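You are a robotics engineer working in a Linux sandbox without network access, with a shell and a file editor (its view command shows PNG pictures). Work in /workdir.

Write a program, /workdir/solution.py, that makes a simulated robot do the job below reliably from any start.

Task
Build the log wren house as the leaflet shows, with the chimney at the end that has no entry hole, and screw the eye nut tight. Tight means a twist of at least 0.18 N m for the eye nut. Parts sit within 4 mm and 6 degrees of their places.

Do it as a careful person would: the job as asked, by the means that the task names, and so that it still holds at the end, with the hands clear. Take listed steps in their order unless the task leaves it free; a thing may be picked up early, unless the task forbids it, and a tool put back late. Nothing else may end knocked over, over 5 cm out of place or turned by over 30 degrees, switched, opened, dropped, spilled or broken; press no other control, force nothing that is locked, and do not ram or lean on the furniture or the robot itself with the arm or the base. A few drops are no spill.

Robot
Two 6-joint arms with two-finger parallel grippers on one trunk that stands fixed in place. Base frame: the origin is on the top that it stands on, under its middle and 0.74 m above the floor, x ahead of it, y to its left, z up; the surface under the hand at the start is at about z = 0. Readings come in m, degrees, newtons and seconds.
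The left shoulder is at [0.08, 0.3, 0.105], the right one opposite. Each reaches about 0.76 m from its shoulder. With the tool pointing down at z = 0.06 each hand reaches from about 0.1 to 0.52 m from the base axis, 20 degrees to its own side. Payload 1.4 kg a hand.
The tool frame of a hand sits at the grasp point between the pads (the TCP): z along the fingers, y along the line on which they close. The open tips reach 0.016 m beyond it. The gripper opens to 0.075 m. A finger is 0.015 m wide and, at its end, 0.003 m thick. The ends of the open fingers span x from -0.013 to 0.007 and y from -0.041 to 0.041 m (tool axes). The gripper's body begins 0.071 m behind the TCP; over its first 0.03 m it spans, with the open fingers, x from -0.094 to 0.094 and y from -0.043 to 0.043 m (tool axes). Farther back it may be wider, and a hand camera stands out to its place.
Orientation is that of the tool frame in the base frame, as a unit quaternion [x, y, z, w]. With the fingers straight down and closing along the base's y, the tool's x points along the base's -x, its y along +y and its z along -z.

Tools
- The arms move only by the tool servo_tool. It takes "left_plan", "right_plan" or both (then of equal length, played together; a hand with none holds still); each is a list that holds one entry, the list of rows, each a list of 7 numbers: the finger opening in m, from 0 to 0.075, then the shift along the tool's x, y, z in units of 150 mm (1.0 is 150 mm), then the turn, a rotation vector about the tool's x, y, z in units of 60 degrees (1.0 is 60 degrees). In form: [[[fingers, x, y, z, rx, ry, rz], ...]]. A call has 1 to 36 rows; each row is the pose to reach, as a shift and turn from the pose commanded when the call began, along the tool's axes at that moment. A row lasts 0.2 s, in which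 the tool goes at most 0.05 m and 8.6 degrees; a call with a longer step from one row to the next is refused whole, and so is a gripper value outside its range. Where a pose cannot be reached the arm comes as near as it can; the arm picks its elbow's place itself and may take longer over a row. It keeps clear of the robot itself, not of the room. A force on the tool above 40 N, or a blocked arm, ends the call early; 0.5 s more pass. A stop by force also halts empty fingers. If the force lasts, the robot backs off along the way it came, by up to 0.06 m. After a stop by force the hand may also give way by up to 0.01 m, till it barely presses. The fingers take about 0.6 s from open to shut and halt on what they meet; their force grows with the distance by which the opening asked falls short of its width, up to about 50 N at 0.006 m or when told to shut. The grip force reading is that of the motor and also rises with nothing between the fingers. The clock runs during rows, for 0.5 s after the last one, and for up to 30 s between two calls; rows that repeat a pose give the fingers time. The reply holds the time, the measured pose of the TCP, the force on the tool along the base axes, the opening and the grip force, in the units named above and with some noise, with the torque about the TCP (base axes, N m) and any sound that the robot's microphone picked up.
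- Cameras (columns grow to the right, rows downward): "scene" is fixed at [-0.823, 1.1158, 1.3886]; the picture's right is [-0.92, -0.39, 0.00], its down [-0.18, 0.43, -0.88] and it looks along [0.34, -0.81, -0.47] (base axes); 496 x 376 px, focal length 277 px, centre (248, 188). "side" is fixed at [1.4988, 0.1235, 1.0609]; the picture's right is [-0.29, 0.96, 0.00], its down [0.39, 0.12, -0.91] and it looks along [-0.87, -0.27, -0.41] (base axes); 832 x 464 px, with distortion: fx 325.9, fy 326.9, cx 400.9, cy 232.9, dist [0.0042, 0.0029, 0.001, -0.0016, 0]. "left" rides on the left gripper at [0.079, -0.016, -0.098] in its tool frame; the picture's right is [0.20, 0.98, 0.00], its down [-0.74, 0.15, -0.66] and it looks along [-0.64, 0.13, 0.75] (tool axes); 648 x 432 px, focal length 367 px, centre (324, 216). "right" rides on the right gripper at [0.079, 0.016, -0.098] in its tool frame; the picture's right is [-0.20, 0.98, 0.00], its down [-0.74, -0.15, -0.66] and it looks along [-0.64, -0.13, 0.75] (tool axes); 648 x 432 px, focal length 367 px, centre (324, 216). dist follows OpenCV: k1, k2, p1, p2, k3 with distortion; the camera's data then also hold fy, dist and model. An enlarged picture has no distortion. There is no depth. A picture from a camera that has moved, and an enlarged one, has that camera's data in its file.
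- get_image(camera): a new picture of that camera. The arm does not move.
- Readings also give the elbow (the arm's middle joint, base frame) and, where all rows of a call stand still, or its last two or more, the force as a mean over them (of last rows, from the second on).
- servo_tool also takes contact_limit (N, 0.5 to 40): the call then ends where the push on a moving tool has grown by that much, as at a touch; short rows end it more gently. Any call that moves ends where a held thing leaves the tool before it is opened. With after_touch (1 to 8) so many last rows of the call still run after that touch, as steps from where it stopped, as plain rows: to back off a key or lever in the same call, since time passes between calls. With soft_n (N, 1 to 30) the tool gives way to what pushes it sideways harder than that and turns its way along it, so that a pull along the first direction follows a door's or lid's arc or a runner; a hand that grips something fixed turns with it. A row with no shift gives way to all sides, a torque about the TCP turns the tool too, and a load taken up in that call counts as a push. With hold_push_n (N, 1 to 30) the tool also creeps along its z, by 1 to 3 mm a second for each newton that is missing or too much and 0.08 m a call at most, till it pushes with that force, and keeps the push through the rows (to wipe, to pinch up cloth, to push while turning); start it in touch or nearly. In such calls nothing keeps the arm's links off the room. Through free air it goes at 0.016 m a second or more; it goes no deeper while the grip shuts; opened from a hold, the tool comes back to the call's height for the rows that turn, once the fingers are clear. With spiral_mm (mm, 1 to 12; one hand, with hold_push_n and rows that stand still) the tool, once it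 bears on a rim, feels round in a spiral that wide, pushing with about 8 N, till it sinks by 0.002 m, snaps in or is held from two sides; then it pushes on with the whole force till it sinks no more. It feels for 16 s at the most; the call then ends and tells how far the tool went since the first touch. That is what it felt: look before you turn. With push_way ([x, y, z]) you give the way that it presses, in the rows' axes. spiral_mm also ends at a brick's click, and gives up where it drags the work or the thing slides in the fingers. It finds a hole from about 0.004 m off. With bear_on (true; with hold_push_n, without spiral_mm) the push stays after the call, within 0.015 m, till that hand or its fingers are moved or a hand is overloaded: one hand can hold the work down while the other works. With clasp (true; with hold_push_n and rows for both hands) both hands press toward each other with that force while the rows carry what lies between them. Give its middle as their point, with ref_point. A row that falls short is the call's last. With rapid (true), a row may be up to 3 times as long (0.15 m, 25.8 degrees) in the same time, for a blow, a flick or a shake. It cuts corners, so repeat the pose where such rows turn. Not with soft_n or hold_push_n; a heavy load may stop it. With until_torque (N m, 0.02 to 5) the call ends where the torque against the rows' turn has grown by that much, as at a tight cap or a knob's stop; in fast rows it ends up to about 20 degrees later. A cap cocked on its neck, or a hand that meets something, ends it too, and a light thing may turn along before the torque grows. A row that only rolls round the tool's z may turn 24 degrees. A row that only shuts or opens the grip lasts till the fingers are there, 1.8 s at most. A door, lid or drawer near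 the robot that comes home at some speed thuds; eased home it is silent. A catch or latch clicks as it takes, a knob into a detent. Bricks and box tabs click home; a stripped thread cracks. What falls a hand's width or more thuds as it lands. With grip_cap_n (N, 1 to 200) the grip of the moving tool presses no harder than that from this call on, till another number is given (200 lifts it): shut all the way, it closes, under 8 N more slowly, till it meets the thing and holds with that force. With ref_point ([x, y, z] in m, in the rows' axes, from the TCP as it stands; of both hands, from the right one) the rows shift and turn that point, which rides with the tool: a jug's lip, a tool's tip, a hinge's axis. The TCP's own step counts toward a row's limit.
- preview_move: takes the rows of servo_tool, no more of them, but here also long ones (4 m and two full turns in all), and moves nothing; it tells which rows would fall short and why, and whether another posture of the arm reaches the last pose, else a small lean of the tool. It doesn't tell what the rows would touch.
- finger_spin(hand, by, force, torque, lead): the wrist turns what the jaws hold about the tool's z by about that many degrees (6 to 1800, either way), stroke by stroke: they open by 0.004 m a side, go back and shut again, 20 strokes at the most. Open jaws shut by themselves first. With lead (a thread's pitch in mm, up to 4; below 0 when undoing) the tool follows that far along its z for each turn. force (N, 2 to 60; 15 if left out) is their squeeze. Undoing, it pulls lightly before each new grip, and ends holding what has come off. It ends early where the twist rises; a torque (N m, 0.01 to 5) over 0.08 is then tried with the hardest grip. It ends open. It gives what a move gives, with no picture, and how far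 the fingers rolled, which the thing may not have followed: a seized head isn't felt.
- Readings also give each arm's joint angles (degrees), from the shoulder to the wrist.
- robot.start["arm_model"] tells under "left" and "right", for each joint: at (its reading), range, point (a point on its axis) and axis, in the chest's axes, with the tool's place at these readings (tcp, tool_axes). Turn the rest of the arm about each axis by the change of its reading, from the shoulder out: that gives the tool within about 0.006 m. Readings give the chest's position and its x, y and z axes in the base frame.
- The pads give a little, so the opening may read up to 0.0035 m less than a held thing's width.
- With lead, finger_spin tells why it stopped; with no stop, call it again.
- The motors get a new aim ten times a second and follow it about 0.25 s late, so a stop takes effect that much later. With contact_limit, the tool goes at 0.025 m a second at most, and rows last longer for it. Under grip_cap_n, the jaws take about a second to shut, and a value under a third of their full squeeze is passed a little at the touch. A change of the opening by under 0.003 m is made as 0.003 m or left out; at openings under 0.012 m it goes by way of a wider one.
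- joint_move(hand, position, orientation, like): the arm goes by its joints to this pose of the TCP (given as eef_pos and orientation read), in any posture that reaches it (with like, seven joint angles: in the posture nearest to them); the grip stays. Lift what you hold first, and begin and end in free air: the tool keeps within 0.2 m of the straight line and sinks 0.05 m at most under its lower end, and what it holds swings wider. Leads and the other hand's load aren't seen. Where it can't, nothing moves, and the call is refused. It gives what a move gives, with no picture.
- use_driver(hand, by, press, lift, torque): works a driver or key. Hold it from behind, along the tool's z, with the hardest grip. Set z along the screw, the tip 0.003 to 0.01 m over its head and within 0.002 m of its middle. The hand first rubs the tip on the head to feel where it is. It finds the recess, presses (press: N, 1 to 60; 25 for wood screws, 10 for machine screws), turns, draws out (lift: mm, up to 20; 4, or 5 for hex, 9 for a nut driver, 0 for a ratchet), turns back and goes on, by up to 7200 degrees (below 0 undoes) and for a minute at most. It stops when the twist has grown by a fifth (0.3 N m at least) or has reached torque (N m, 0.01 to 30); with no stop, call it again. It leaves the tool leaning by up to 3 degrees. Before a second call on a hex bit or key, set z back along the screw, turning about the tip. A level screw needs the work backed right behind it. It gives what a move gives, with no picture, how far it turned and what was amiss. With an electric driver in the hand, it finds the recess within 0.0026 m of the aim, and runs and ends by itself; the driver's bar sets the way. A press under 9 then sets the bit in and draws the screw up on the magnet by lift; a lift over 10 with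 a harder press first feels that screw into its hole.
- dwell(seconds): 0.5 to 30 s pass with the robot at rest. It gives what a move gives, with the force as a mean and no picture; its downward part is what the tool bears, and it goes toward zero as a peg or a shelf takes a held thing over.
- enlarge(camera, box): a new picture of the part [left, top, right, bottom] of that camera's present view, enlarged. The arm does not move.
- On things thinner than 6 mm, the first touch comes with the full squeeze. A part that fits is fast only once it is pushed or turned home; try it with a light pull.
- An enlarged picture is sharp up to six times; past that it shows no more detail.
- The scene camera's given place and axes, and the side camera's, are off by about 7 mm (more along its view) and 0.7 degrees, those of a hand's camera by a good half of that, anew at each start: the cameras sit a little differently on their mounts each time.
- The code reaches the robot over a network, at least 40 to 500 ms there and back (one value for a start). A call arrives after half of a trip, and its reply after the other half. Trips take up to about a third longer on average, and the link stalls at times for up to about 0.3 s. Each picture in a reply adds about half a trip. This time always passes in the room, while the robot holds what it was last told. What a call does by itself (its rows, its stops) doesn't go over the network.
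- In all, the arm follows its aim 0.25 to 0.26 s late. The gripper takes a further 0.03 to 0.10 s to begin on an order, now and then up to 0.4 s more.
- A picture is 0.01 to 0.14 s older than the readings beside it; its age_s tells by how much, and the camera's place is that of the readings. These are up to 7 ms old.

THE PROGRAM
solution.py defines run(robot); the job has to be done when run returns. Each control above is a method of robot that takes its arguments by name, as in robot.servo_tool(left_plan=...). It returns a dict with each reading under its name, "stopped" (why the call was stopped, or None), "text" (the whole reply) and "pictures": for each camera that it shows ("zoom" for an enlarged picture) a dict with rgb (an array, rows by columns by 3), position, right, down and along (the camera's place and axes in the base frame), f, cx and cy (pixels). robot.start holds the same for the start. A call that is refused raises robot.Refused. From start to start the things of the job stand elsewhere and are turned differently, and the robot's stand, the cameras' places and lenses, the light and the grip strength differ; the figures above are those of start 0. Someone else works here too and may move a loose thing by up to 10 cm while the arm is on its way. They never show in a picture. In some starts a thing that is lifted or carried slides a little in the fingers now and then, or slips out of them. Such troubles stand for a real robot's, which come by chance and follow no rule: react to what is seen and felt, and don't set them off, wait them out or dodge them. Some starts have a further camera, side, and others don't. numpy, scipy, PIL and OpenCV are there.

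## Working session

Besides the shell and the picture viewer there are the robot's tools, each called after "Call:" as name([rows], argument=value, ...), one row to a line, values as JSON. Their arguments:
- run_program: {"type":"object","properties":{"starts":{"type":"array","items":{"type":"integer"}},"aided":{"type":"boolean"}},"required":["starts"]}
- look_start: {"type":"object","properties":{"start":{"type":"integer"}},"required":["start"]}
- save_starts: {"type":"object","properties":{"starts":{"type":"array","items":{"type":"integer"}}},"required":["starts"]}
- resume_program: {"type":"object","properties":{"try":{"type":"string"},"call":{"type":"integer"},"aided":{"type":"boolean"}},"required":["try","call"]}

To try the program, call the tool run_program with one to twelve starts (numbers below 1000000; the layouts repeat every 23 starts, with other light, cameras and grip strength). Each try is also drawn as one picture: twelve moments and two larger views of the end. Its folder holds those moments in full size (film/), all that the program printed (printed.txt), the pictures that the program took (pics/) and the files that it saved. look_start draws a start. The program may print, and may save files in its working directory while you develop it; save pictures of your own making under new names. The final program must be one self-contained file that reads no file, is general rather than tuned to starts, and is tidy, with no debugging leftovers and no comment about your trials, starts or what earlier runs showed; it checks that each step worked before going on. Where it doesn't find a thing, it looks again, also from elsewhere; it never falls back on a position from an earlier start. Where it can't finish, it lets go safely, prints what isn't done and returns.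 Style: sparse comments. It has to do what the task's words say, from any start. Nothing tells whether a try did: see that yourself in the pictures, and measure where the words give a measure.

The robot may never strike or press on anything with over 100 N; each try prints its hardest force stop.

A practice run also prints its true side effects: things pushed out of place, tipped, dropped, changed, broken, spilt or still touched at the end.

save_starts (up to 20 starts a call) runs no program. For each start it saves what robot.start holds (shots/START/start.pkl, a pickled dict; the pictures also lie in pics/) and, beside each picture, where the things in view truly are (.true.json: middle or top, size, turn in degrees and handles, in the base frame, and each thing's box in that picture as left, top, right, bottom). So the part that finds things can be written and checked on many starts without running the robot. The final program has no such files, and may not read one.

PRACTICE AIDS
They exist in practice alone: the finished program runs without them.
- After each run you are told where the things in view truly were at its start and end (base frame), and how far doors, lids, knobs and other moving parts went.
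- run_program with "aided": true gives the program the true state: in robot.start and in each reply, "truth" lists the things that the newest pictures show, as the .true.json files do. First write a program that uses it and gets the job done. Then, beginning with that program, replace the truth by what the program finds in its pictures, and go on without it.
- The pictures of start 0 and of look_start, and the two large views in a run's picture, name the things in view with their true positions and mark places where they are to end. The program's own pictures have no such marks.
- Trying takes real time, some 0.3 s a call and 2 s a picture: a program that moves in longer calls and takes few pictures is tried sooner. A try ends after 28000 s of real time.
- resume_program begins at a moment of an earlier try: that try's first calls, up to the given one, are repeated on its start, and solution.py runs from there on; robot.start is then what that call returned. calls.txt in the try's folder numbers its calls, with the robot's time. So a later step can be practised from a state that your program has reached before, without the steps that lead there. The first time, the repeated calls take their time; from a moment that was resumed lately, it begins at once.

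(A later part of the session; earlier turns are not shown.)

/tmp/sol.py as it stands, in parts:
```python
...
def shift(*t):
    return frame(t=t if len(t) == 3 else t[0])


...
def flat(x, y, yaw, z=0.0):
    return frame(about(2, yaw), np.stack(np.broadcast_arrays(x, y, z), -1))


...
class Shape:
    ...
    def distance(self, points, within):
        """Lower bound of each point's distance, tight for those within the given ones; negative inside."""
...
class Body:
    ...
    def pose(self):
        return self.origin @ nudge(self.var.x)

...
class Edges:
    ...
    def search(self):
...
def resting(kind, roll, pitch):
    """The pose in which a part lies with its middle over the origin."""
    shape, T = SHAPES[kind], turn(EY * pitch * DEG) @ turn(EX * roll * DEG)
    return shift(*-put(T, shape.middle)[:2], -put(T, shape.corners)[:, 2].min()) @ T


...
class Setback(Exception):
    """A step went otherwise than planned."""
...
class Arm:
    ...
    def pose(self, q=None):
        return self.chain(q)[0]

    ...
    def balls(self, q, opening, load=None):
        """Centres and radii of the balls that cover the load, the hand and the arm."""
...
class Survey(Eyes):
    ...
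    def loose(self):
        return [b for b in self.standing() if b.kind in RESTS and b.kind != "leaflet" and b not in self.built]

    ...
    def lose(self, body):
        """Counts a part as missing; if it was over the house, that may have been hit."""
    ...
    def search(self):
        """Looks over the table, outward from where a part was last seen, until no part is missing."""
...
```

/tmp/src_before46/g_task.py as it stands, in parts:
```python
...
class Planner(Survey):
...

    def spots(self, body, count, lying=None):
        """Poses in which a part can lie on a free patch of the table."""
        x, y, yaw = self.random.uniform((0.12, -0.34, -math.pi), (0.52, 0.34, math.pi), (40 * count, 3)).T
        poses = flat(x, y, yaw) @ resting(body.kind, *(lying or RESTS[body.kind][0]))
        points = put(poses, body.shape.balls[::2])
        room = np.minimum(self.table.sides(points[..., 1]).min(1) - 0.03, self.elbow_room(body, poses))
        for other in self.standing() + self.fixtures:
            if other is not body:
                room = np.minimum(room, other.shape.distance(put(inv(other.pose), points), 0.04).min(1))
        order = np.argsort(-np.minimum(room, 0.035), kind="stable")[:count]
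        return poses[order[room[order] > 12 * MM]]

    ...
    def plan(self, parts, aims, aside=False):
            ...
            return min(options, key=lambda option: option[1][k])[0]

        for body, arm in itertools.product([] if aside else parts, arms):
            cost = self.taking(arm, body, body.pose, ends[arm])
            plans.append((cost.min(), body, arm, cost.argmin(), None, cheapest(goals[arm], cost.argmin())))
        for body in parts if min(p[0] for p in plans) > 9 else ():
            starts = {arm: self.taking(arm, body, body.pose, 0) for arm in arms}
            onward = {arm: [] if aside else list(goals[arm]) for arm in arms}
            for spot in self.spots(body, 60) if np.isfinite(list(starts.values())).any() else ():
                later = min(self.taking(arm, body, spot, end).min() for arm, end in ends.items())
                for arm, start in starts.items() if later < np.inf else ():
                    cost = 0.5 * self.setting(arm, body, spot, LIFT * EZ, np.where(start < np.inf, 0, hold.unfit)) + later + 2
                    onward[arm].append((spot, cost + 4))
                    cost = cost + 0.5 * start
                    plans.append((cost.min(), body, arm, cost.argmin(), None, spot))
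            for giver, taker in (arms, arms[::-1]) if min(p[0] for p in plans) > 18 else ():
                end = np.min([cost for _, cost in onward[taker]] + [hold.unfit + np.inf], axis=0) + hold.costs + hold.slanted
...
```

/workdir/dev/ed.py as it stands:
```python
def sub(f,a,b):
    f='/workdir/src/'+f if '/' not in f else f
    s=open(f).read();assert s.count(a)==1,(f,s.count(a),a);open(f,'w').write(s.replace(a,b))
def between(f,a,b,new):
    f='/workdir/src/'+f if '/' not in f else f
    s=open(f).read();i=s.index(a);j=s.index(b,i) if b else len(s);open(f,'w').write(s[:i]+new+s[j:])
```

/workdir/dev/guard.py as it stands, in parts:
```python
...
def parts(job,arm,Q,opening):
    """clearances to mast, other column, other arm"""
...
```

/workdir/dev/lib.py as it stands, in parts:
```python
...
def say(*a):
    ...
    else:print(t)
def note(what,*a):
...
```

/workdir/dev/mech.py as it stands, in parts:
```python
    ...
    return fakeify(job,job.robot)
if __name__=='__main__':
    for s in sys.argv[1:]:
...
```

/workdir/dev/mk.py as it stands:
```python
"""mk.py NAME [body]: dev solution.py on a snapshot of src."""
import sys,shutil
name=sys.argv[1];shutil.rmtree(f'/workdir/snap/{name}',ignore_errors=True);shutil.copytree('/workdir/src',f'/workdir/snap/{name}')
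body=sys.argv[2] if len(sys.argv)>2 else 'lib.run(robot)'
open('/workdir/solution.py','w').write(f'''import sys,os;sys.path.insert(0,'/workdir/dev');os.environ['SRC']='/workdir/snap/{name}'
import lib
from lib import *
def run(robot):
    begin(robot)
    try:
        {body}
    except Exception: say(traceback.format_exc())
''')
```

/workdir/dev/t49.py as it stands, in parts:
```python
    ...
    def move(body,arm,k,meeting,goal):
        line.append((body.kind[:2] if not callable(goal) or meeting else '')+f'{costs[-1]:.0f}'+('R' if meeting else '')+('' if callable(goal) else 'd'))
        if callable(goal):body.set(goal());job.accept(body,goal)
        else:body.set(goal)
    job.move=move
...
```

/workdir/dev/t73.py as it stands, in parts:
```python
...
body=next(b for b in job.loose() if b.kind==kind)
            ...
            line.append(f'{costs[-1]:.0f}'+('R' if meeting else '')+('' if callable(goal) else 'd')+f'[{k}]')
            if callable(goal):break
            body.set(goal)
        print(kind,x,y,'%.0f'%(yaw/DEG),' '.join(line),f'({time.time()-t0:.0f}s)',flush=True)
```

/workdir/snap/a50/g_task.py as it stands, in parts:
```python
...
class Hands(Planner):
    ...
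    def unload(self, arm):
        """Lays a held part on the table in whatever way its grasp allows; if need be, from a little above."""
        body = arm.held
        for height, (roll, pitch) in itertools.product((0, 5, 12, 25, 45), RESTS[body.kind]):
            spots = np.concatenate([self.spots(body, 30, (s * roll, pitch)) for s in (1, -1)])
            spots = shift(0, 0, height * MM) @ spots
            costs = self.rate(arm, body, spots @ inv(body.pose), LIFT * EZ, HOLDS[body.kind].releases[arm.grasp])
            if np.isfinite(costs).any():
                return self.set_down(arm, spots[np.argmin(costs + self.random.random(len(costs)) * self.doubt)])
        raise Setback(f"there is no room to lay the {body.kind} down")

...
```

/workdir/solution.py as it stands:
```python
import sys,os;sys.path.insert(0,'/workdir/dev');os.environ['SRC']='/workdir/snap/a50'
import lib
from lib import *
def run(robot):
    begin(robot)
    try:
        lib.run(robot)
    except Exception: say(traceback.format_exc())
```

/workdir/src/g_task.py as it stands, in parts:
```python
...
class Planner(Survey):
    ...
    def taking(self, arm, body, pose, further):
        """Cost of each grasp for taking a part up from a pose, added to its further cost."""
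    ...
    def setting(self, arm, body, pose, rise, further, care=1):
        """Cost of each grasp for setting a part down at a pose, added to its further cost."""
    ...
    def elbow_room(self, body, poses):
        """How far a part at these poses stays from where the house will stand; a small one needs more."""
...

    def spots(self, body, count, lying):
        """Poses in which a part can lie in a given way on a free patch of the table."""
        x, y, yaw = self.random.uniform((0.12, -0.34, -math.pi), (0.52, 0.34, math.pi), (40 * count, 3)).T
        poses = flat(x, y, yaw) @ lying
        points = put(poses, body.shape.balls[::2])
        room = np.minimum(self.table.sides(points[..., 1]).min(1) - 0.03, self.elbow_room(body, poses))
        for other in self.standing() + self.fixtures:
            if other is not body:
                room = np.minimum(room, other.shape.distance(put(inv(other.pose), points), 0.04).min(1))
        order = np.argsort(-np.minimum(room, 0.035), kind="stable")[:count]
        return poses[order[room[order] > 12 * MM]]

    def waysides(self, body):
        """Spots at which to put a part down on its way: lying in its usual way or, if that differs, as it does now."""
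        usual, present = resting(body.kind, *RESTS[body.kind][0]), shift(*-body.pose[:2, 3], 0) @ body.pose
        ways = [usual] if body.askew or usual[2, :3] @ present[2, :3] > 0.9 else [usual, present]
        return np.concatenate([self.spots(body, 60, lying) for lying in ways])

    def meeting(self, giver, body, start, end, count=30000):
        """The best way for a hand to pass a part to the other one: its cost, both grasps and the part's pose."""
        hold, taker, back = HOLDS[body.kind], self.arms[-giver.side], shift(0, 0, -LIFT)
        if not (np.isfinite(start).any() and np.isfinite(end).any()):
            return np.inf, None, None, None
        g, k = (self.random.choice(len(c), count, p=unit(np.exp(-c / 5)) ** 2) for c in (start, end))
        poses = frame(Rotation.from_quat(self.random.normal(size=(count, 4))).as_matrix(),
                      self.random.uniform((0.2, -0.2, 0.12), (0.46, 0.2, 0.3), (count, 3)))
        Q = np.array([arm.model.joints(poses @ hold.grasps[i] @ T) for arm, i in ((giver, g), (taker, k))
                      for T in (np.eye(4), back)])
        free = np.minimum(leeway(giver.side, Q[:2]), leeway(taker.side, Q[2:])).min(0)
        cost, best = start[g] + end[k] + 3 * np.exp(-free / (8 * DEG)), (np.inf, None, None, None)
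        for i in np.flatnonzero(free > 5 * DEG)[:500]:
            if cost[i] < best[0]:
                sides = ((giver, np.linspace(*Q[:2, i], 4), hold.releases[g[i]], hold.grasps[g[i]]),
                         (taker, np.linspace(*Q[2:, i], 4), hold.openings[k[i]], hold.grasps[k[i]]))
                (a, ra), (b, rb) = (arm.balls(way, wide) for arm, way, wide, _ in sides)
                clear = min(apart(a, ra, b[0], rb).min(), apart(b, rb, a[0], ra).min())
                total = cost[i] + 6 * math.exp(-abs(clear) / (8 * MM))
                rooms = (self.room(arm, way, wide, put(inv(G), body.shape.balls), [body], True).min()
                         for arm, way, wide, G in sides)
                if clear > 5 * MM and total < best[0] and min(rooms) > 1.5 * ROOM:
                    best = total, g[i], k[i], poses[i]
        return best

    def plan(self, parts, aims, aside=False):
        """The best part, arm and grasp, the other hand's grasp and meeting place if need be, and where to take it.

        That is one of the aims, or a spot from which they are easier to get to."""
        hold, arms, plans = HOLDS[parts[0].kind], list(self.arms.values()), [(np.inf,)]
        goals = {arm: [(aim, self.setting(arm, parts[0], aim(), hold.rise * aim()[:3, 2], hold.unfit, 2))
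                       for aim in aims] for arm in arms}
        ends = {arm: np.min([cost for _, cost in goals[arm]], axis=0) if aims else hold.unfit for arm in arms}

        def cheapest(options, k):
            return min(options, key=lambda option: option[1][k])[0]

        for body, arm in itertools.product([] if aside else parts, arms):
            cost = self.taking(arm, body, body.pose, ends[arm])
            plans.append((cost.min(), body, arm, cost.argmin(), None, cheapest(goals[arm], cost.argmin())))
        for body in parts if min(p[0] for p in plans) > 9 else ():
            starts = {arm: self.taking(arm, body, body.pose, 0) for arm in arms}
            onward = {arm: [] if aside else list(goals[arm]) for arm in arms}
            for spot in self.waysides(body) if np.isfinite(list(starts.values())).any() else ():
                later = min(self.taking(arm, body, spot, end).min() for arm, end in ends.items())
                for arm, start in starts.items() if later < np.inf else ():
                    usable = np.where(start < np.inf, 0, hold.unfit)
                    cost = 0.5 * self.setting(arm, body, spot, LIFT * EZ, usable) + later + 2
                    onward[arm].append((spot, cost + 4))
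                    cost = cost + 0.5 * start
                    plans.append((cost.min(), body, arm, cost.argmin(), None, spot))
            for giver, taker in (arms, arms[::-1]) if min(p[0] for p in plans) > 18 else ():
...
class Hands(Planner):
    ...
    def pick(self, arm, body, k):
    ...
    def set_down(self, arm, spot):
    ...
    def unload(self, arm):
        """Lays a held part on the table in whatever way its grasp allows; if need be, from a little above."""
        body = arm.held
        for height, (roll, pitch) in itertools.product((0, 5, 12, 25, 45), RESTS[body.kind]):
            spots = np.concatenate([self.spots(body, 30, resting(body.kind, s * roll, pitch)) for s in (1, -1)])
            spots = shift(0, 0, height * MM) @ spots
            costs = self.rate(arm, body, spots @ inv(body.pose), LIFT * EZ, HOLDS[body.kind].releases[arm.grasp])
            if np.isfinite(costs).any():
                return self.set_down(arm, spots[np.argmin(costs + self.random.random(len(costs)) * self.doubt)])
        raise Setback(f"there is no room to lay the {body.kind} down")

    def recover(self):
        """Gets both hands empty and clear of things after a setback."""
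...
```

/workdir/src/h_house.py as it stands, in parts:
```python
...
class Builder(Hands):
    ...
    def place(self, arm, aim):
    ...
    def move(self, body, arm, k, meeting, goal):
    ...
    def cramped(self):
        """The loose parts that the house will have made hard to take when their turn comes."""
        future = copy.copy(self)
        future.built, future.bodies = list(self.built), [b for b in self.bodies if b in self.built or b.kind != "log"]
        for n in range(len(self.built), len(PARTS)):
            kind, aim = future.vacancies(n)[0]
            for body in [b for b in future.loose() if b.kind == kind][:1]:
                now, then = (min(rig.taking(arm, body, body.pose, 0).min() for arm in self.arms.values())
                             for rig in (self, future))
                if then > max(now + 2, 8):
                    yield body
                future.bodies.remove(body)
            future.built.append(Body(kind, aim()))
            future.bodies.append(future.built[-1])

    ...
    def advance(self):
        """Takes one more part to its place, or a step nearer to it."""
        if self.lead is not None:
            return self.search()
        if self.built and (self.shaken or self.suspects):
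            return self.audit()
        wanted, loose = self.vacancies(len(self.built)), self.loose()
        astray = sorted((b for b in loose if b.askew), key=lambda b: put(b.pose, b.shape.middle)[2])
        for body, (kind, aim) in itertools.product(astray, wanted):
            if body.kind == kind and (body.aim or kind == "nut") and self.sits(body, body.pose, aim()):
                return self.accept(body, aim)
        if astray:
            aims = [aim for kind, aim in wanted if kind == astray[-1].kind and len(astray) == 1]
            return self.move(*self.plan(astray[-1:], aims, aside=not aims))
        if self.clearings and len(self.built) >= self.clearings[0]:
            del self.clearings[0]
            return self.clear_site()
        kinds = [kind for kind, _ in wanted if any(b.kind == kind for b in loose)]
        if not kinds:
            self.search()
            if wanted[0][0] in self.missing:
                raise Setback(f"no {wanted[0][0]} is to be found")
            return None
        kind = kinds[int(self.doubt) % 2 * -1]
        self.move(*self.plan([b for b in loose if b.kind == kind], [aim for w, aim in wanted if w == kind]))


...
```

```bash
pkill -f t73.py; cd /workdir/dev && python - <<'E'
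from ed import *
between('g_task.py','    def waysides(self','    def meeting(self','')
sub('g_task.py','for spot in self.waysides(body) if np','for spot in self.spots(body, 60) if np')
between('g_task.py','    def spots(self','        points = put(poses, body.shape.balls[::2])','''    def spots(self, body, count, lying=None):
        """Poses in which a part can lie on a free patch of the table."""
        x, y, yaw = self.random.uniform((0.12, -0.34, -math.pi), (0.52, 0.34, math.pi), (40 * count, 3)).T
        poses = flat(x, y, yaw) @ resting(body.kind, *(lying or RESTS[body.kind][0]))
''')
sub('g_task.py','''            spots = np.concatenate([self.spots(body, 30, resting(body.kind, s * roll, pitch)) for s in (1, -1)])
''','''            spots = np.concatenate([self.spots(body, 30, (s * roll, pitch)) for s in (1, -1)])
''')
sub('g_task.py','''        That is one of the aims, or a spot from which they are easier to get to."""''',
'''        That is one of the aims, a spot from which they are easier to get to or, as a last resort, None for any spot."""''')
sub('g_task.py','''            onward = {arm: [] if aside else list(goals[arm]) for arm in arms}
''','''            plans += [(100 + start.min(), body, arm, start.argmin(), None, None) for arm, start in starts.items()]
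            onward = {arm: [] if aside else list(goals[arm]) for arm in arms}
''')
sub('h_house.py','''        if callable(goal):
            self.place(arm, goal)
        else:
            self.set_down(arm, goal)
''','''        if callable(goal):
            self.place(arm, goal)
        elif goal is not None:
            self.set_down(arm, goal)
        else:
            self.unload(arm)
            raise Setback(f"the {body.kind} could only be put elsewhere")

    def fetch(self, parts, aims):
        """Moves one of the parts toward an aim or, with none, aside; failing that, a neighbour that may be in the way."""
        try:
            plan = self.plan(parts, aims, aside=not aims)
        except NoWay:
            points = put(parts[0].pose, parts[0].shape.balls)
            near = [b for b in self.loose()
                    if b not in parts and b.shape.distance(put(inv(b.pose), points), 0.08).min() < 0.08]
            if near and self.doubt > 1:
                self.move(*self.plan([near[self.random.integers(len(near))]], [], aside=True))
            raise
        self.move(*plan)
''')
sub('h_house.py','''            aims = [aim for kind, aim in wanted if kind == astray[-1].kind and len(astray) == 1]
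            return self.move(*self.plan(astray[-1:], aims, aside=not aims))
''','''            return self.fetch(astray[-1:], [aim for kind, aim in wanted if [kind] == [b.kind for b in astray]])
''')
sub('h_house.py','''        self.move(*self.plan([b for b in loose if b.kind == kind], [aim for w, aim in wanted if w == kind]))
''','''        self.fetch([b for b in loose if b.kind == kind], [aim for w, aim in wanted if w == kind])
''')
sub('h_house.py','''                if then > max(now + 2, 8):
''','''                if then > max(now + 2, 8) or self.elbow_room(body, body.pose) < -18 * MM:
''')
E
sed -i 's/else:body.set(goal)/else:body.set(goal if goal is not None else job.spots(body,1)[0])/' t49.py
python t49.py 0 2 4 6 8 10 12 14 16 18 20 22 > /tmp/m1 2>&1 & timeout 570 python t49.py 21 1 3 5 7 9 11 13 15 17 19 > /tmp/m2 2>&1; cat /tmp/m1 /tmp/m2 | sort -n
```

```text
0 0 2 3 2 2 2 3 3 3 3 4 3 lo9d 3 2 1 0 0 ri8d 3 2 nu10d 4 (58s)
1 0 2 3 2 2 2 3 3 3 3 4 3 lo7d 2 1 3 0 1 ri7d 3 2 4 (67s)
2 0 2 3 nu7d 2 2 2 3 2 2 3 4 3 4 5 1 0 0 ri9d 3 2 4 (55s)
3 0 3 3 2 2 2 3 3 3 3 4 3 5 2 1 0 0 4 8 5 (41s)
4 0 2 3 2 2 2 3 2 3 3 4 3 5 2 5 0 1 3 2 nu9d 4 (46s)
5 0 2 3 nu9d 2 2 2 3 3 3 3 4 4 5 2 2 0 0 4 3 4 (44s)
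6 0 2 3 nu7d 2 2 2 3 2 3 3 4 lo7d 3 lo8d 3 2 2 0 0 4 2 nu8d 4 (73s)
7 0 2 3 nu7d 2 2 2 3 3 3 3 4 4 lo7d 3 2 1 0 0 3 2 4 (47s)
8 0 2 3 ch2d 2 2 2 3 2 2 3 4 3 3 2 4 0 0 4 2 nu8d 4 (89s)
9 0 2 3 2 2 2 3 3 3 3 4 3 7 2 1 0 0 4 2 nu9d 4 (44s)
10 0 2 3 ch2d 2 2 2 3 2 3 3 4 3 lo8d 3 2 1 0 0 4 2 nu8d 4 (103s)
11 0 2 3 2 2 2 2 2 3 3 4 3 6 1 2 0 0 5 2 nu9d 4 (49s)
12 0 2 3 2 2 2 3 2 3 3 4 4 4 2 1 0 0 3 2 5 (39s)
13 0 2 3 2 2 2 3 3 3 3 4 3 4 3 3 0 0 6 7 nu9d 4 (40s)
14 0 2 3 2 2 2 3 3 3 3 4 4 7 2 6 0 0 4 3 nu9d 4 (38s)
15 0 3 3 2 2 2 3 3 4 3 lo7d 3 7 lo9d 3 2 6 0 0 4 2 nu9d 4 (79s)
16 0 2 3 2 2 2 3 2 3 3 4 3 7 2 1 0 0 4 5 nu8d 4 (46s)
17 0 2 2 nu8d 2 2 2 2 2 2 2 3 3 4 1 2 0 0 ri7d 3 2 4 (58s)
21 0 2 2 ch2d 2 2 2 2 2 2 3 3 3 4 2 2 0 0 3 2 nu17R (97s)
```

```bash
cd /workdir && cat /tmp/m1 | tail -4; ls runs/051_start21 | grep ck | tr '\n' ' '; cat > dev/t74.py <<'E'
from lib import *
import lib
def tidy(job):
    for _ in range(4):
        try:
            job.recover()
            if job.lead is not None or job.missing:job.search()
            return
        except job.troubles as e:say('SETBACK in tidy',repr(e))
def trial(job,kind,lo,hi,lay=None,rng=np.random.default_rng(1)):
    """Takes the part by a random grasp of a range; lays it down in rest `lay`, or anyhow."""
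    try:
        body=next(b for b in job.loose() if b.kind==kind);hold=HOLDS[kind];i=np.arange(len(hold.costs));job.doubt=0
        only=np.where((i>=lo)&(i<hi),0,np.inf);opts=[]
        for arm in job.arms.values():
            c=job.taking(arm,body,body.pose,only)
            if lay is None:opts+=[(c[k]-hold.costs[k]+2*rng.random(),arm,k,None) for k in np.flatnonzero(np.isfinite(c))]
            elif np.isfinite(c).any():
                for spot in job.spots(body,12,lay):
                    d=job.setting(arm,body,spot,LIFT*EZ,c)
                    if np.isfinite(d).any():opts.append((d.min(),arm,d.argmin(),spot))
        if not opts:return say('TRIAL none',kind,lo,hi)
        _,arm,k,spot=min(opts,key=lambda o:o[0]);R=(body.pose@hold.reaches[k])[:3,:3]
        say('TRIAL',kind,lo,hi,k,arm.name,'up',body.pose[2,:3],'lean',math.acos(-R[2,2])/DEG,'roll',math.asin(R[2,1])/DEG,'slant',gap(hold.grasps[k],hold.reaches[k])[1]/DEG)
        job.pick(arm,body,k);off,ang=gap(body.pose,inv(hold.grasps[k]));say('TRIAL held',off*1e3,ang/DEG)
        job.unload(arm) if spot is None else job.set_down(arm,spot)
        say('TRIAL done',body in job.bodies,body.pose[2,:3])
    except job.troubles as e:
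        say('TRIAL failed',repr(e));tidy(job)
if __name__=='__main__':
    for kind in('chimney','nut'):
        h=HOLDS[kind];key=np.c_[h.widths,(h.grasps@np.array([0,0,0,1.]))[:,:0]];print(kind,len(h.costs),np.flatnonzero(np.diff(h.widths)!=0)+1)
E
cd dev && python t74.py
```

```text
12 0 2 3 2 2 2 3 2 3 3 4 4 4 2 1 0 0 3 2 5 (39s)
14 0 2 3 2 2 2 3 3 3 3 4 4 7 2 6 0 0 4 3 nu9d 4 (38s)
16 0 2 3 2 2 2 3 2 3 3 4 3 7 2 1 0 0 4 5 nu8d 4 (46s)
18 0 2 3 2 2 2 3 2 2 3 4 3 lo8d 3 2 1 0 0 ri7d 3 3 nu9d 4 (56s)
ck106.pkl ck135.pkl ck161.pkl ck187.pkl ck214.pkl ck241.pkl ck273.pkl ck299.pkl ck324.pkl ck334.pkl ck361.pkl ck388.pkl ck414.pkl ck443.pkl ck473.pkl ck500.pkl ck526.pkl ck544.pkl ck569.pkl ck58.pkl ck612.pkl ck748.pkl ck762.pkl ck84.pkl chimney 2432 [2036]
nut 1658 [ 796 1104 1368 1434]
```

```bash
cd /workdir && python dev/mk.py a51 "from t74 import trial;job=restore('051_start21',544);[trial(job,'nut',a,b,(0,0)) for a,b in [(1460,1658)]*2+[(1368,1434)]];[trial(job,'nut',1460,1658) for _ in range(2)];trial(job,'nut',4,796,(103,0));trial(job,'chimney',780,1244,(90,0));[trial(job,'chimney',2036,2432) for _ in range(4)];[trial(job,'nut',*r) for r in [(796,1104),(1104,1368)]*5];[trial(job,'chimney',1244,2036) for _ in range(4)];checkpoint(job)"
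```

```text
(no output)
```

Call:
resume_program(try="051_start21", call=544)

```text
start 21: the program ran to its end; ended at 1414 s after 258 calls; force stops 0; side effects: none; picture: runs/052_start21/film.png
truly, at the start (base frame, m): notched log middle [0.162, 0.105, 0.011], turned -128.0 degrees; notched log middle [0.264, 0.172, 0.011], turned -98.0 degrees; notched log middle [0.318, 0.161, 0.011], turned -95.0 degrees; notched log middle [0.368, 0.17, 0.011], turned -92.0 degrees; notched log middle [0.169, -0.233, 0.011], turned -77.0 degrees; notched log middle [0.436, 0.218, 0.011], turned -89.0 degrees; notched log middle [0.491, 0.197, 0.011], turned -89.0 degrees; notched log middle [0.267, -0.228, 0.011], turned -105.0 degrees; notched log middle [0.536, -0.267, 0.011], turned 20.0 degrees; notched log middle [0.333, -0.226, 0.011], turned -88.0 degrees; notched log middle [0.381, -0.207, 0.011], turned -87.0 degrees; notched log middle [0.43, -0.223, 0.011], turned -90.0 degrees; entry gable middle [0.535, 0.166, 0.035], turned 93.0 degrees; plain gable middle [0.527, -0.083, 0.035], turned 112.0 degrees; roof board middle [0.315, 0.333, 0.011], turned -87.0 degrees; roof board middle [0.336, -0.383, 0.011], turned -94.0 degrees
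truly, at the end (base frame, m): notched log middle [0.28, -0.025, 0.027], turned -90.0 degrees; notched log middle [0.334, 0.03, 0.039], turned 0.0 degrees; notched log middle [0.336, 0.029, 0.062], turned 0.0 degrees; notched log middle [0.391, -0.025, 0.05], turned -90.0 degrees; notched log middle [0.391, -0.026, 0.073], turned -90.0 degrees; notched log middle [0.335, 0.029, 0.084], turned 0.0 degrees; notched log middle [0.335, -0.081, 0.084], turned 0.0 degrees; notched log middle [0.39, -0.025, 0.027], turned -90.0 degrees; notched log middle [0.281, -0.026, 0.073], turned 90.0 degrees; notched log middle [0.336, -0.08, 0.039], turned -179.0 degrees; notched log middle [0.281, -0.026, 0.05], turned -89.0 degrees; notched log middle [0.336, -0.081, 0.062], turned 0.0 degrees; entry gable middle [0.28, -0.027, 0.119], turned 90.0 degrees; plain gable middle [0.39, -0.026, 0.119], turned 90.0 degrees; roof board middle [0.334, 0.029, 0.128], turned -90.0 degrees; roof board middle [0.336, -0.082, 0.128], turned -90.0 degrees
```

```bash
cd /workdir && grep -E "TRIAL|SETBACK|LOST|FOUND|grip |STOPPED|Traceback" runs/052_start21/log.txt | cut -c1-170
```

```text
[544 0s] TRIAL nut 1460 1658 1604 right up [ 0.01 -0.    1.  ] lean 0.35 roll 0.08 slant 0.00
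[552 1026s] grip nut 5.50 [ 0.24 -0.07  0.57]
[554 1028s] TRIAL held 3.87 0.30
[562 1047s] TRIAL done True [-0.    0.01  1.  ]
[562 1047s] TRIAL nut 1460 1658 1604 right up [-0.    0.01  1.  ] lean 0.67 roll -0.67 slant 0.00
[570 1057s] grip nut 5.50 [ 0.4  -0.16  0.5 ]
[572 1059s] TRIAL held 1.49 0.68
[580 1072s] TRIAL done True [0.   0.02 1.  ]
[580 1072s] TRIAL nut 1368 1434 1416 right up [0.   0.02 1.  ] lean 0.87 roll 0.07 slant 0.00
[588 1086s] grip nut 31.90 [-0.02  0.03  0.81]
[590 1088s] TRIAL held 1.46 0.34
[599 1104s] TRIAL done True [-0.  0.  1.]
[599 1104s] TRIAL nut 1460 1658 1514 right up [-0.  0.  1.] lean 12.25 roll 0.19 slant 0.00
[607 1119s] grip nut 5.50 [0.19 0.79 0.27]
[609 1121s] TRIAL held 0.54 1.59
[617 1136s] TRIAL done True [ 0.01 -0.01  1.  ]
[617 1136s] TRIAL nut 1460 1658 1508 right up [ 0.01 -0.01  1.  ] lean 15.57 roll 15.57 slant 16.00
[625 1148s] grip nut 5.70 [-0.13 -0.25  0.26]
[627 1149s] TRIAL held 3.38 2.40
[635 1161s] TRIAL done True [ 0.01 -0.    1.  ]
[635 1161s] TRIAL none nut 4 796
[635 1161s] TRIAL none chimney 780 1244
[635 1161s] TRIAL none chimney 2036 2432
[635 1161s] TRIAL none chimney 2036 2432
[635 1161s] TRIAL none chimney 2036 2432
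[635 1161s] TRIAL none chimney 2036 2432
[635 1161s] TRIAL nut 796 1104 895 right up [ 0.01 -0.    1.  ] lean 32.88 roll -14.64 slant 0.00
[643 1175s] grip nut 31.00 [-0.4  -0.03  0.61]
[645 1177s] TRIAL held 1.63 0.44
[654 1194s] TRIAL done True [-0. -0.  1.]
[654 1194s] TRIAL none nut 1104 1368
[654 1194s] TRIAL nut 796 1104 895 right up [-0. -0.  1.] lean 33.20 roll -15.28 slant 0.00
[662 1205s] grip nut 30.80 [-0.34  0.13  0.03]
[664 1206s] TRIAL held 0.82 0.31
[672 1218s] TRIAL done True [-0.01 -0.    1.  ]
[672 1218s] TRIAL none nut 1104 1368
[672 1218s] TRIAL nut 796 1104 839 right up [-0.01 -0.    1.  ] lean 29.89 roll 0.37 slant 0.00
[681 1235s] grip nut 31.90 [ 0.09 -0.56  0.18]
[683 1236s] TRIAL held 0.80 0.60
[691 1250s] TRIAL done True [-0. -0.  1.]
[691 1250s] TRIAL none nut 1104 1368
[691 1250s] TRIAL nut 796 1104 828 right up [-0. -0.  1.] lean 33.18 roll 15.15 slant 0.00
[699 1261s] grip nut 31.00 [-0.66  0.22  0.77]
[701 1263s] TRIAL held 1.06 0.38
[709 1275s] TRIAL done True [-0.  0.  1.]
[709 1275s] TRIAL none nut 1104 1368
[709 1275s] TRIAL nut 796 1104 828 right up [-0.  0.  1.] lean 33.44 roll 15.05 slant 0.00
[717 1284s] grip nut 31.00 [-0.25 -0.07  0.05]
[719 1286s] TRIAL held 0.46 0.81
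[727 1296s] TRIAL done True [0. 0. 1.]
[727 1296s] TRIAL none nut 1104 1368
[727 1296s] TRIAL chimney 1244 2036 1748 right up [-0.  0.  1.] lean 42.28 roll -0.02 slant 0.00
[735 1311s] grip chimney 24.10 [-0.34 -0.   -0.49]
[737 1313s] TRIAL held 2.67 1.60
[745 1325s] TRIAL done True [0. 0. 1.]
[745 1325s] TRIAL chimney 1244 2036 1740 right up [0. 0. 1.] lean 29.93 roll 8.82 slant 18.00
[753 1336s] grip chimney 24.10 [-0.49 -0.27  0.35]
[755 1338s] TRIAL held 1.14 0.23
[763 1357s] TRIAL done True [ 0. -0.  1.]
[763 1357s] TRIAL chimney 1244 2036 1748 right up [ 0. -0.  1.] lean 41.96 roll 0.11 slant 0.00
[771 1368s] grip chimney 24.30 [ 0.43 -0.29  0.04]
[773 1369s] TRIAL held 1.35 1.72
[783 1386s] TRIAL done True [-0. -0.  1.]
[783 1386s] TRIAL chimney 1244 2036 1753 right up [-0. -0.  1.] lean 44.45 roll 3.67 slant 13.91
[792 1398s] grip chimney 24.30 [ 0.21 -0.3   1.3 ]
[794 1400s] TRIAL held 1.10 3.58
[802 1414s] TRIAL done True [ 0. -0.  1.]
```

```bash
cd /workdir && cat >> dev/t74.py <<'E'
def topple(job,kind,rest):
    try:
        body=next(b for b in job.loose() if b.kind==kind);hold=HOLDS[kind];job.doubt=0
        if abs(body.pose[2,2])<.5:return
        for h in (5,12,25,45,70):
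            opts=[]
            for arm in job.arms.values():
                c=job.taking(arm,body,body.pose,hold.slanted);c[c>np.sort(c)[150]]=np.inf
                for spot in shift(0,0,h*MM)@job.spots(body,8,rest) if np.isfinite(c).any() else ():
                    d=job.setting(arm,body,spot,LIFT*EZ,c)
                    if np.isfinite(d).any():opts.append((d.min(),arm,d.argmin(),spot))
            if opts:break
        _,arm,k,spot=min(opts,key=lambda o:o[0]);say('TRIAL topple',kind,h,k)
        job.pick(arm,body,k);job.set_down(arm,spot);job.lose(body);tidy(job)
    except job.troubles as e:
        say('TRIAL failed',repr(e));tidy(job)
E
python dev/mk.py a51 "from t74 import trial,topple;job=restore('051_start21',544);[(topple(job,'chimney',(90,0)),trial(job,'chimney',*r)) for r in [(2036,2432)]*5+[(1244,2036)]*3];[(topple(job,'nut',(103,0)),trial(job,'nut',*r)) for r in [(796,1104),(1104,1368)]*5];checkpoint(job)"
```

```text
(no output)
```

Call:
resume_program(try="051_start21", call=544)

```text
start 21: the program ran to its end; ended at 1464 s after 113 calls; force stops 0; side effects: wh chimney on the floor; picture: runs/053_start21/film.png
truly, at the start (base frame, m): notched log middle [0.162, 0.105, 0.011], turned -128.0 degrees; notched log middle [0.264, 0.172, 0.011], turned -98.0 degrees; notched log middle [0.318, 0.161, 0.011], turned -95.0 degrees; notched log middle [0.368, 0.17, 0.011], turned -92.0 degrees; notched log middle [0.169, -0.233, 0.011], turned -77.0 degrees; notched log middle [0.436, 0.218, 0.011], turned -89.0 degrees; notched log middle [0.491, 0.197, 0.011], turned -89.0 degrees; notched log middle [0.267, -0.228, 0.011], turned -105.0 degrees; notched log middle [0.536, -0.267, 0.011], turned 20.0 degrees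; notched log middle [0.333, -0.226, 0.011], turned -88.0 degrees; notched log middle [0.381, -0.207, 0.011], turned -87.0 degrees; notched log middle [0.43, -0.223, 0.011], turned -90.0 degrees; entry gable middle [0.535, 0.166, 0.035], turned 93.0 degrees; plain gable middle [0.527, -0.083, 0.035], turned 112.0 degrees; roof board middle [0.315, 0.333, 0.011], turned -87.0 degrees; roof board middle [0.336, -0.383, 0.011], turned -94.0 degrees
truly, at the end (base frame, m):
```

```bash
cd /workdir && grep -E "TRIAL|SETBACK|LOST|FOUND|grip |STOPPED|Traceback" runs/053_start21/log.txt | cut -c1-170
```

```text
[544 0s] TRIAL topple chimney 45 105
[552 1020s] grip chimney 24.30 [-0.42 -0.27  0.45]
[565 1055s] LOST chimney [427.6  251.11  12.13]
[657 1464s] Traceback (most recent call last):
```

```bash
cd /workdir && sed -n 1,16p runs/053_start21/log.txt | cut -c1-200; tail -22 runs/053_start21/log.txt | cut -c1-200; ls runs/053_start21/pics | head -20 | tr '\n' ' '
```

```text
[544 0s] TRIAL topple chimney 45 105
[548 1014s]  fit chimney 0.74 d=[-0.38  0.25  0.02] [-0.01 -0.06 -0.45] |
[552 1020s] grip chimney 24.30 [-0.42 -0.27  0.45]
[554 1022s]    settle chimney [0.69 0.68 0.7  0.34 0.69 0.33 0.21 0.7  0.3  0.24 0.46 0.29 0.38 0.   0.26 0.26 0.34 0.17]
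[554 1022s]    regard 0.70 [ 0.06  0.28 -0.11] [ 0.21 -0.35  0.49]
[554 1022s]  fit chimney 0.70 d=[0. 0. 0.] [0. 0. 0.] |
[560 1047s]  fit |
[561 1047s]    settle chimney [0.69 0.69 0.69 0.41 0.69 0.17 0.65 0.33 0.47 0.3  0.21 0.71 0.19 0.39 0.35 0.37 0.44 0.22]
[561 1047s]    regard 0.71 [-0.02 -0.02 -0.11] [ 0.03 -0.13 -0.09]
[561 1047s]  fit chimney 0.71 d=[0. 0. 0.] [0. 0. 0.] |
[565 1055s]  fit chimney 0.20 d=[-5.63 -0.02 -1.92] [-0.    8.28  0.03] |
[565 1055s] LOST chimney [427.6  251.11  12.13]
[570 1066s]  fit |
[574 1077s]  fit |
[574 1077s]   guess chimney (0, 0) 0.34 [632.37 241.64   0.  ]
[574 1077s]    settle chimney [0.26 0.33 0.27 0.29 0.24 0.17 0.24 0.23 0.22 0.25 0.32 0.31]
[657 1464s]    settle chimney [0.2  0.22]
[657 1464s]   guess chimney (0, 0) 0.55 [ 626.3  -173.82   -0.  ]
[657 1464s]    settle chimney [0.19 0.24]
[657 1464s]   guess chimney (90, 0) 0.49 [ 650.96 -181.04   12.15]
[657 1464s]    settle chimney [0.23 0.21]
[657 1464s]    settle chimney [0.3  0.35 0.19 0.23 0.27 0.35 0.24 0.18 0.29 0.29 0.3  0.27]
[657 1464s]   heap chimney 0.35 [  62.36 -234.61   11.67] -11.62
[657 1464s]    settle chimney [0.34 0.37 0.24 0.32 0.36 0.24 0.33 0.24 0.19 0.37 0.27 0.29]
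[657 1464s]   heap chimney 0.37 [  49.11 -201.23   18.23] 6.85
[657 1464s]    settle chimney [0.42 0.41 0.26 0.33 0.32 0.21 0.14 0.26 0.28 0.24 0.21 0.26]
[657 1464s]   heap chimney 0.42 [  34.81 -213.84    6.56] 0.20
[657 1464s]    settle chimney [0.31 0.09 0.2  0.   0.36 0.23 0.26 0.19 0.19 0.36 0.38 0.27]
[657 1464s]   heap chimney 0.38 [  50.56 -213.7    10.6 ] 6.94
[657 1464s]   seek chimney 0.39
[657 1464s] Traceback (most recent call last):
  File "solution.py", line 7, in run
    from t74 import trial,topple;job=restore('051_start21',544);[(topple(job,'chimney',(90,0)),trial(job,'chimney',*r)) for r in [(2036,2432)]*5+[(1244,2036)]*3];[(topple(job,'nut',(103,0)),trial(job,
                                                                                               ~~~~~^^^^^^^^^^^^^^^^^^
  File "/workdir/dev/t74.py", line 13, in trial
    body=next(b for b in job.loose() if b.kind==kind);hold=HOLDS[kind];i=np.arange(len(hold.costs));job.doubt=0
StopIteration

596_right.json 596_right.png 600_right.json 600_right.png 606_right.json 606_right.png 612_right.json 612_right.png 613_right.json 613_right.png 617_right.json 617_right.png 623_left.json 623_left.png 627_left.json 627_left.png 630_left.json 630_left.png 633_left.json 633_left.png 
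```

View /workdir/runs/053_start21/film.png

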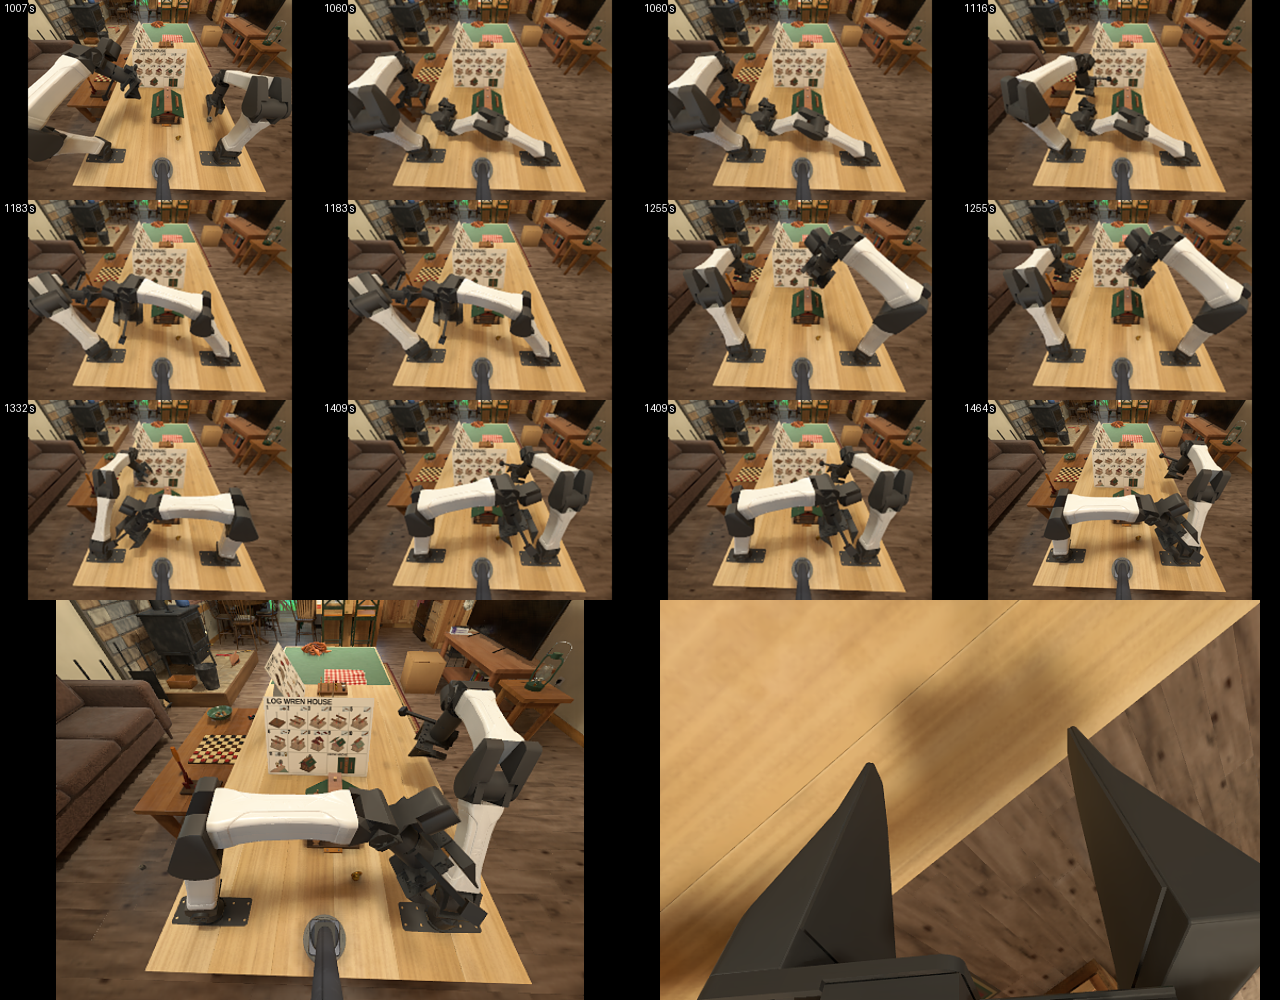

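```bash
cd /workdir/dev && python - <<'E'
from ed import *
sub('g_task.py','''            if np.isfinite(costs).any():
                return self.set_down(arm, spots[np.argmin(costs + self.random.random(len(costs)) * self.doubt)])
''','''            costs += self.random.random(len(costs)) * self.doubt + height * np.abs(spots[:, 1, 3])
            if np.isfinite(costs).any():
                return self.set_down(arm, spots[np.argmin(costs)])
''')
sub('g_task.py','''        """Lays a held part on the table in whatever way its grasp allows; if need be, from a little above."""''',
'''        """Lays a held part on the table as its grasp allows; if need be from a little above, far from the edges."""''')
sub('g_task.py','''        That is one of the aims, a spot from which they are easier to get to or, as a last resort, None for any spot."""''',
'''        That is one of the aims, a spot from which they are easier to get to or, failing both, None for any spot."""''')
sub('h_house.py','''        """Moves one of the parts toward an aim or, with none, aside; failing that, a neighbour that may be in the way."""''',
'''        """Moves one of the parts toward an aim or, with none, aside; failing that, a neighbour in its way."""''')
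E
cd /workdir && rm -rf snap/a52 && cp -r src snap/a52 && python dev/build.py && cp solution.py /tmp/final_v2.py && python -c "import solution" && grep -c "note(" solution.py; cd dev; P='[(.09,0)]' timeout 100 python t73.py 4 nut 0
```

```text
2503 lines; long: 0 []
0
nut 0.09 0 57 11d[1064] 4[2] (2s)
nut 0.09 0 147 13d[508] 4[2] (2s)
nut 0.09 0 237 9d[109] 4[2] (3s)
nut 0.09 0 327 9d[139] 4[2] (3s)
```

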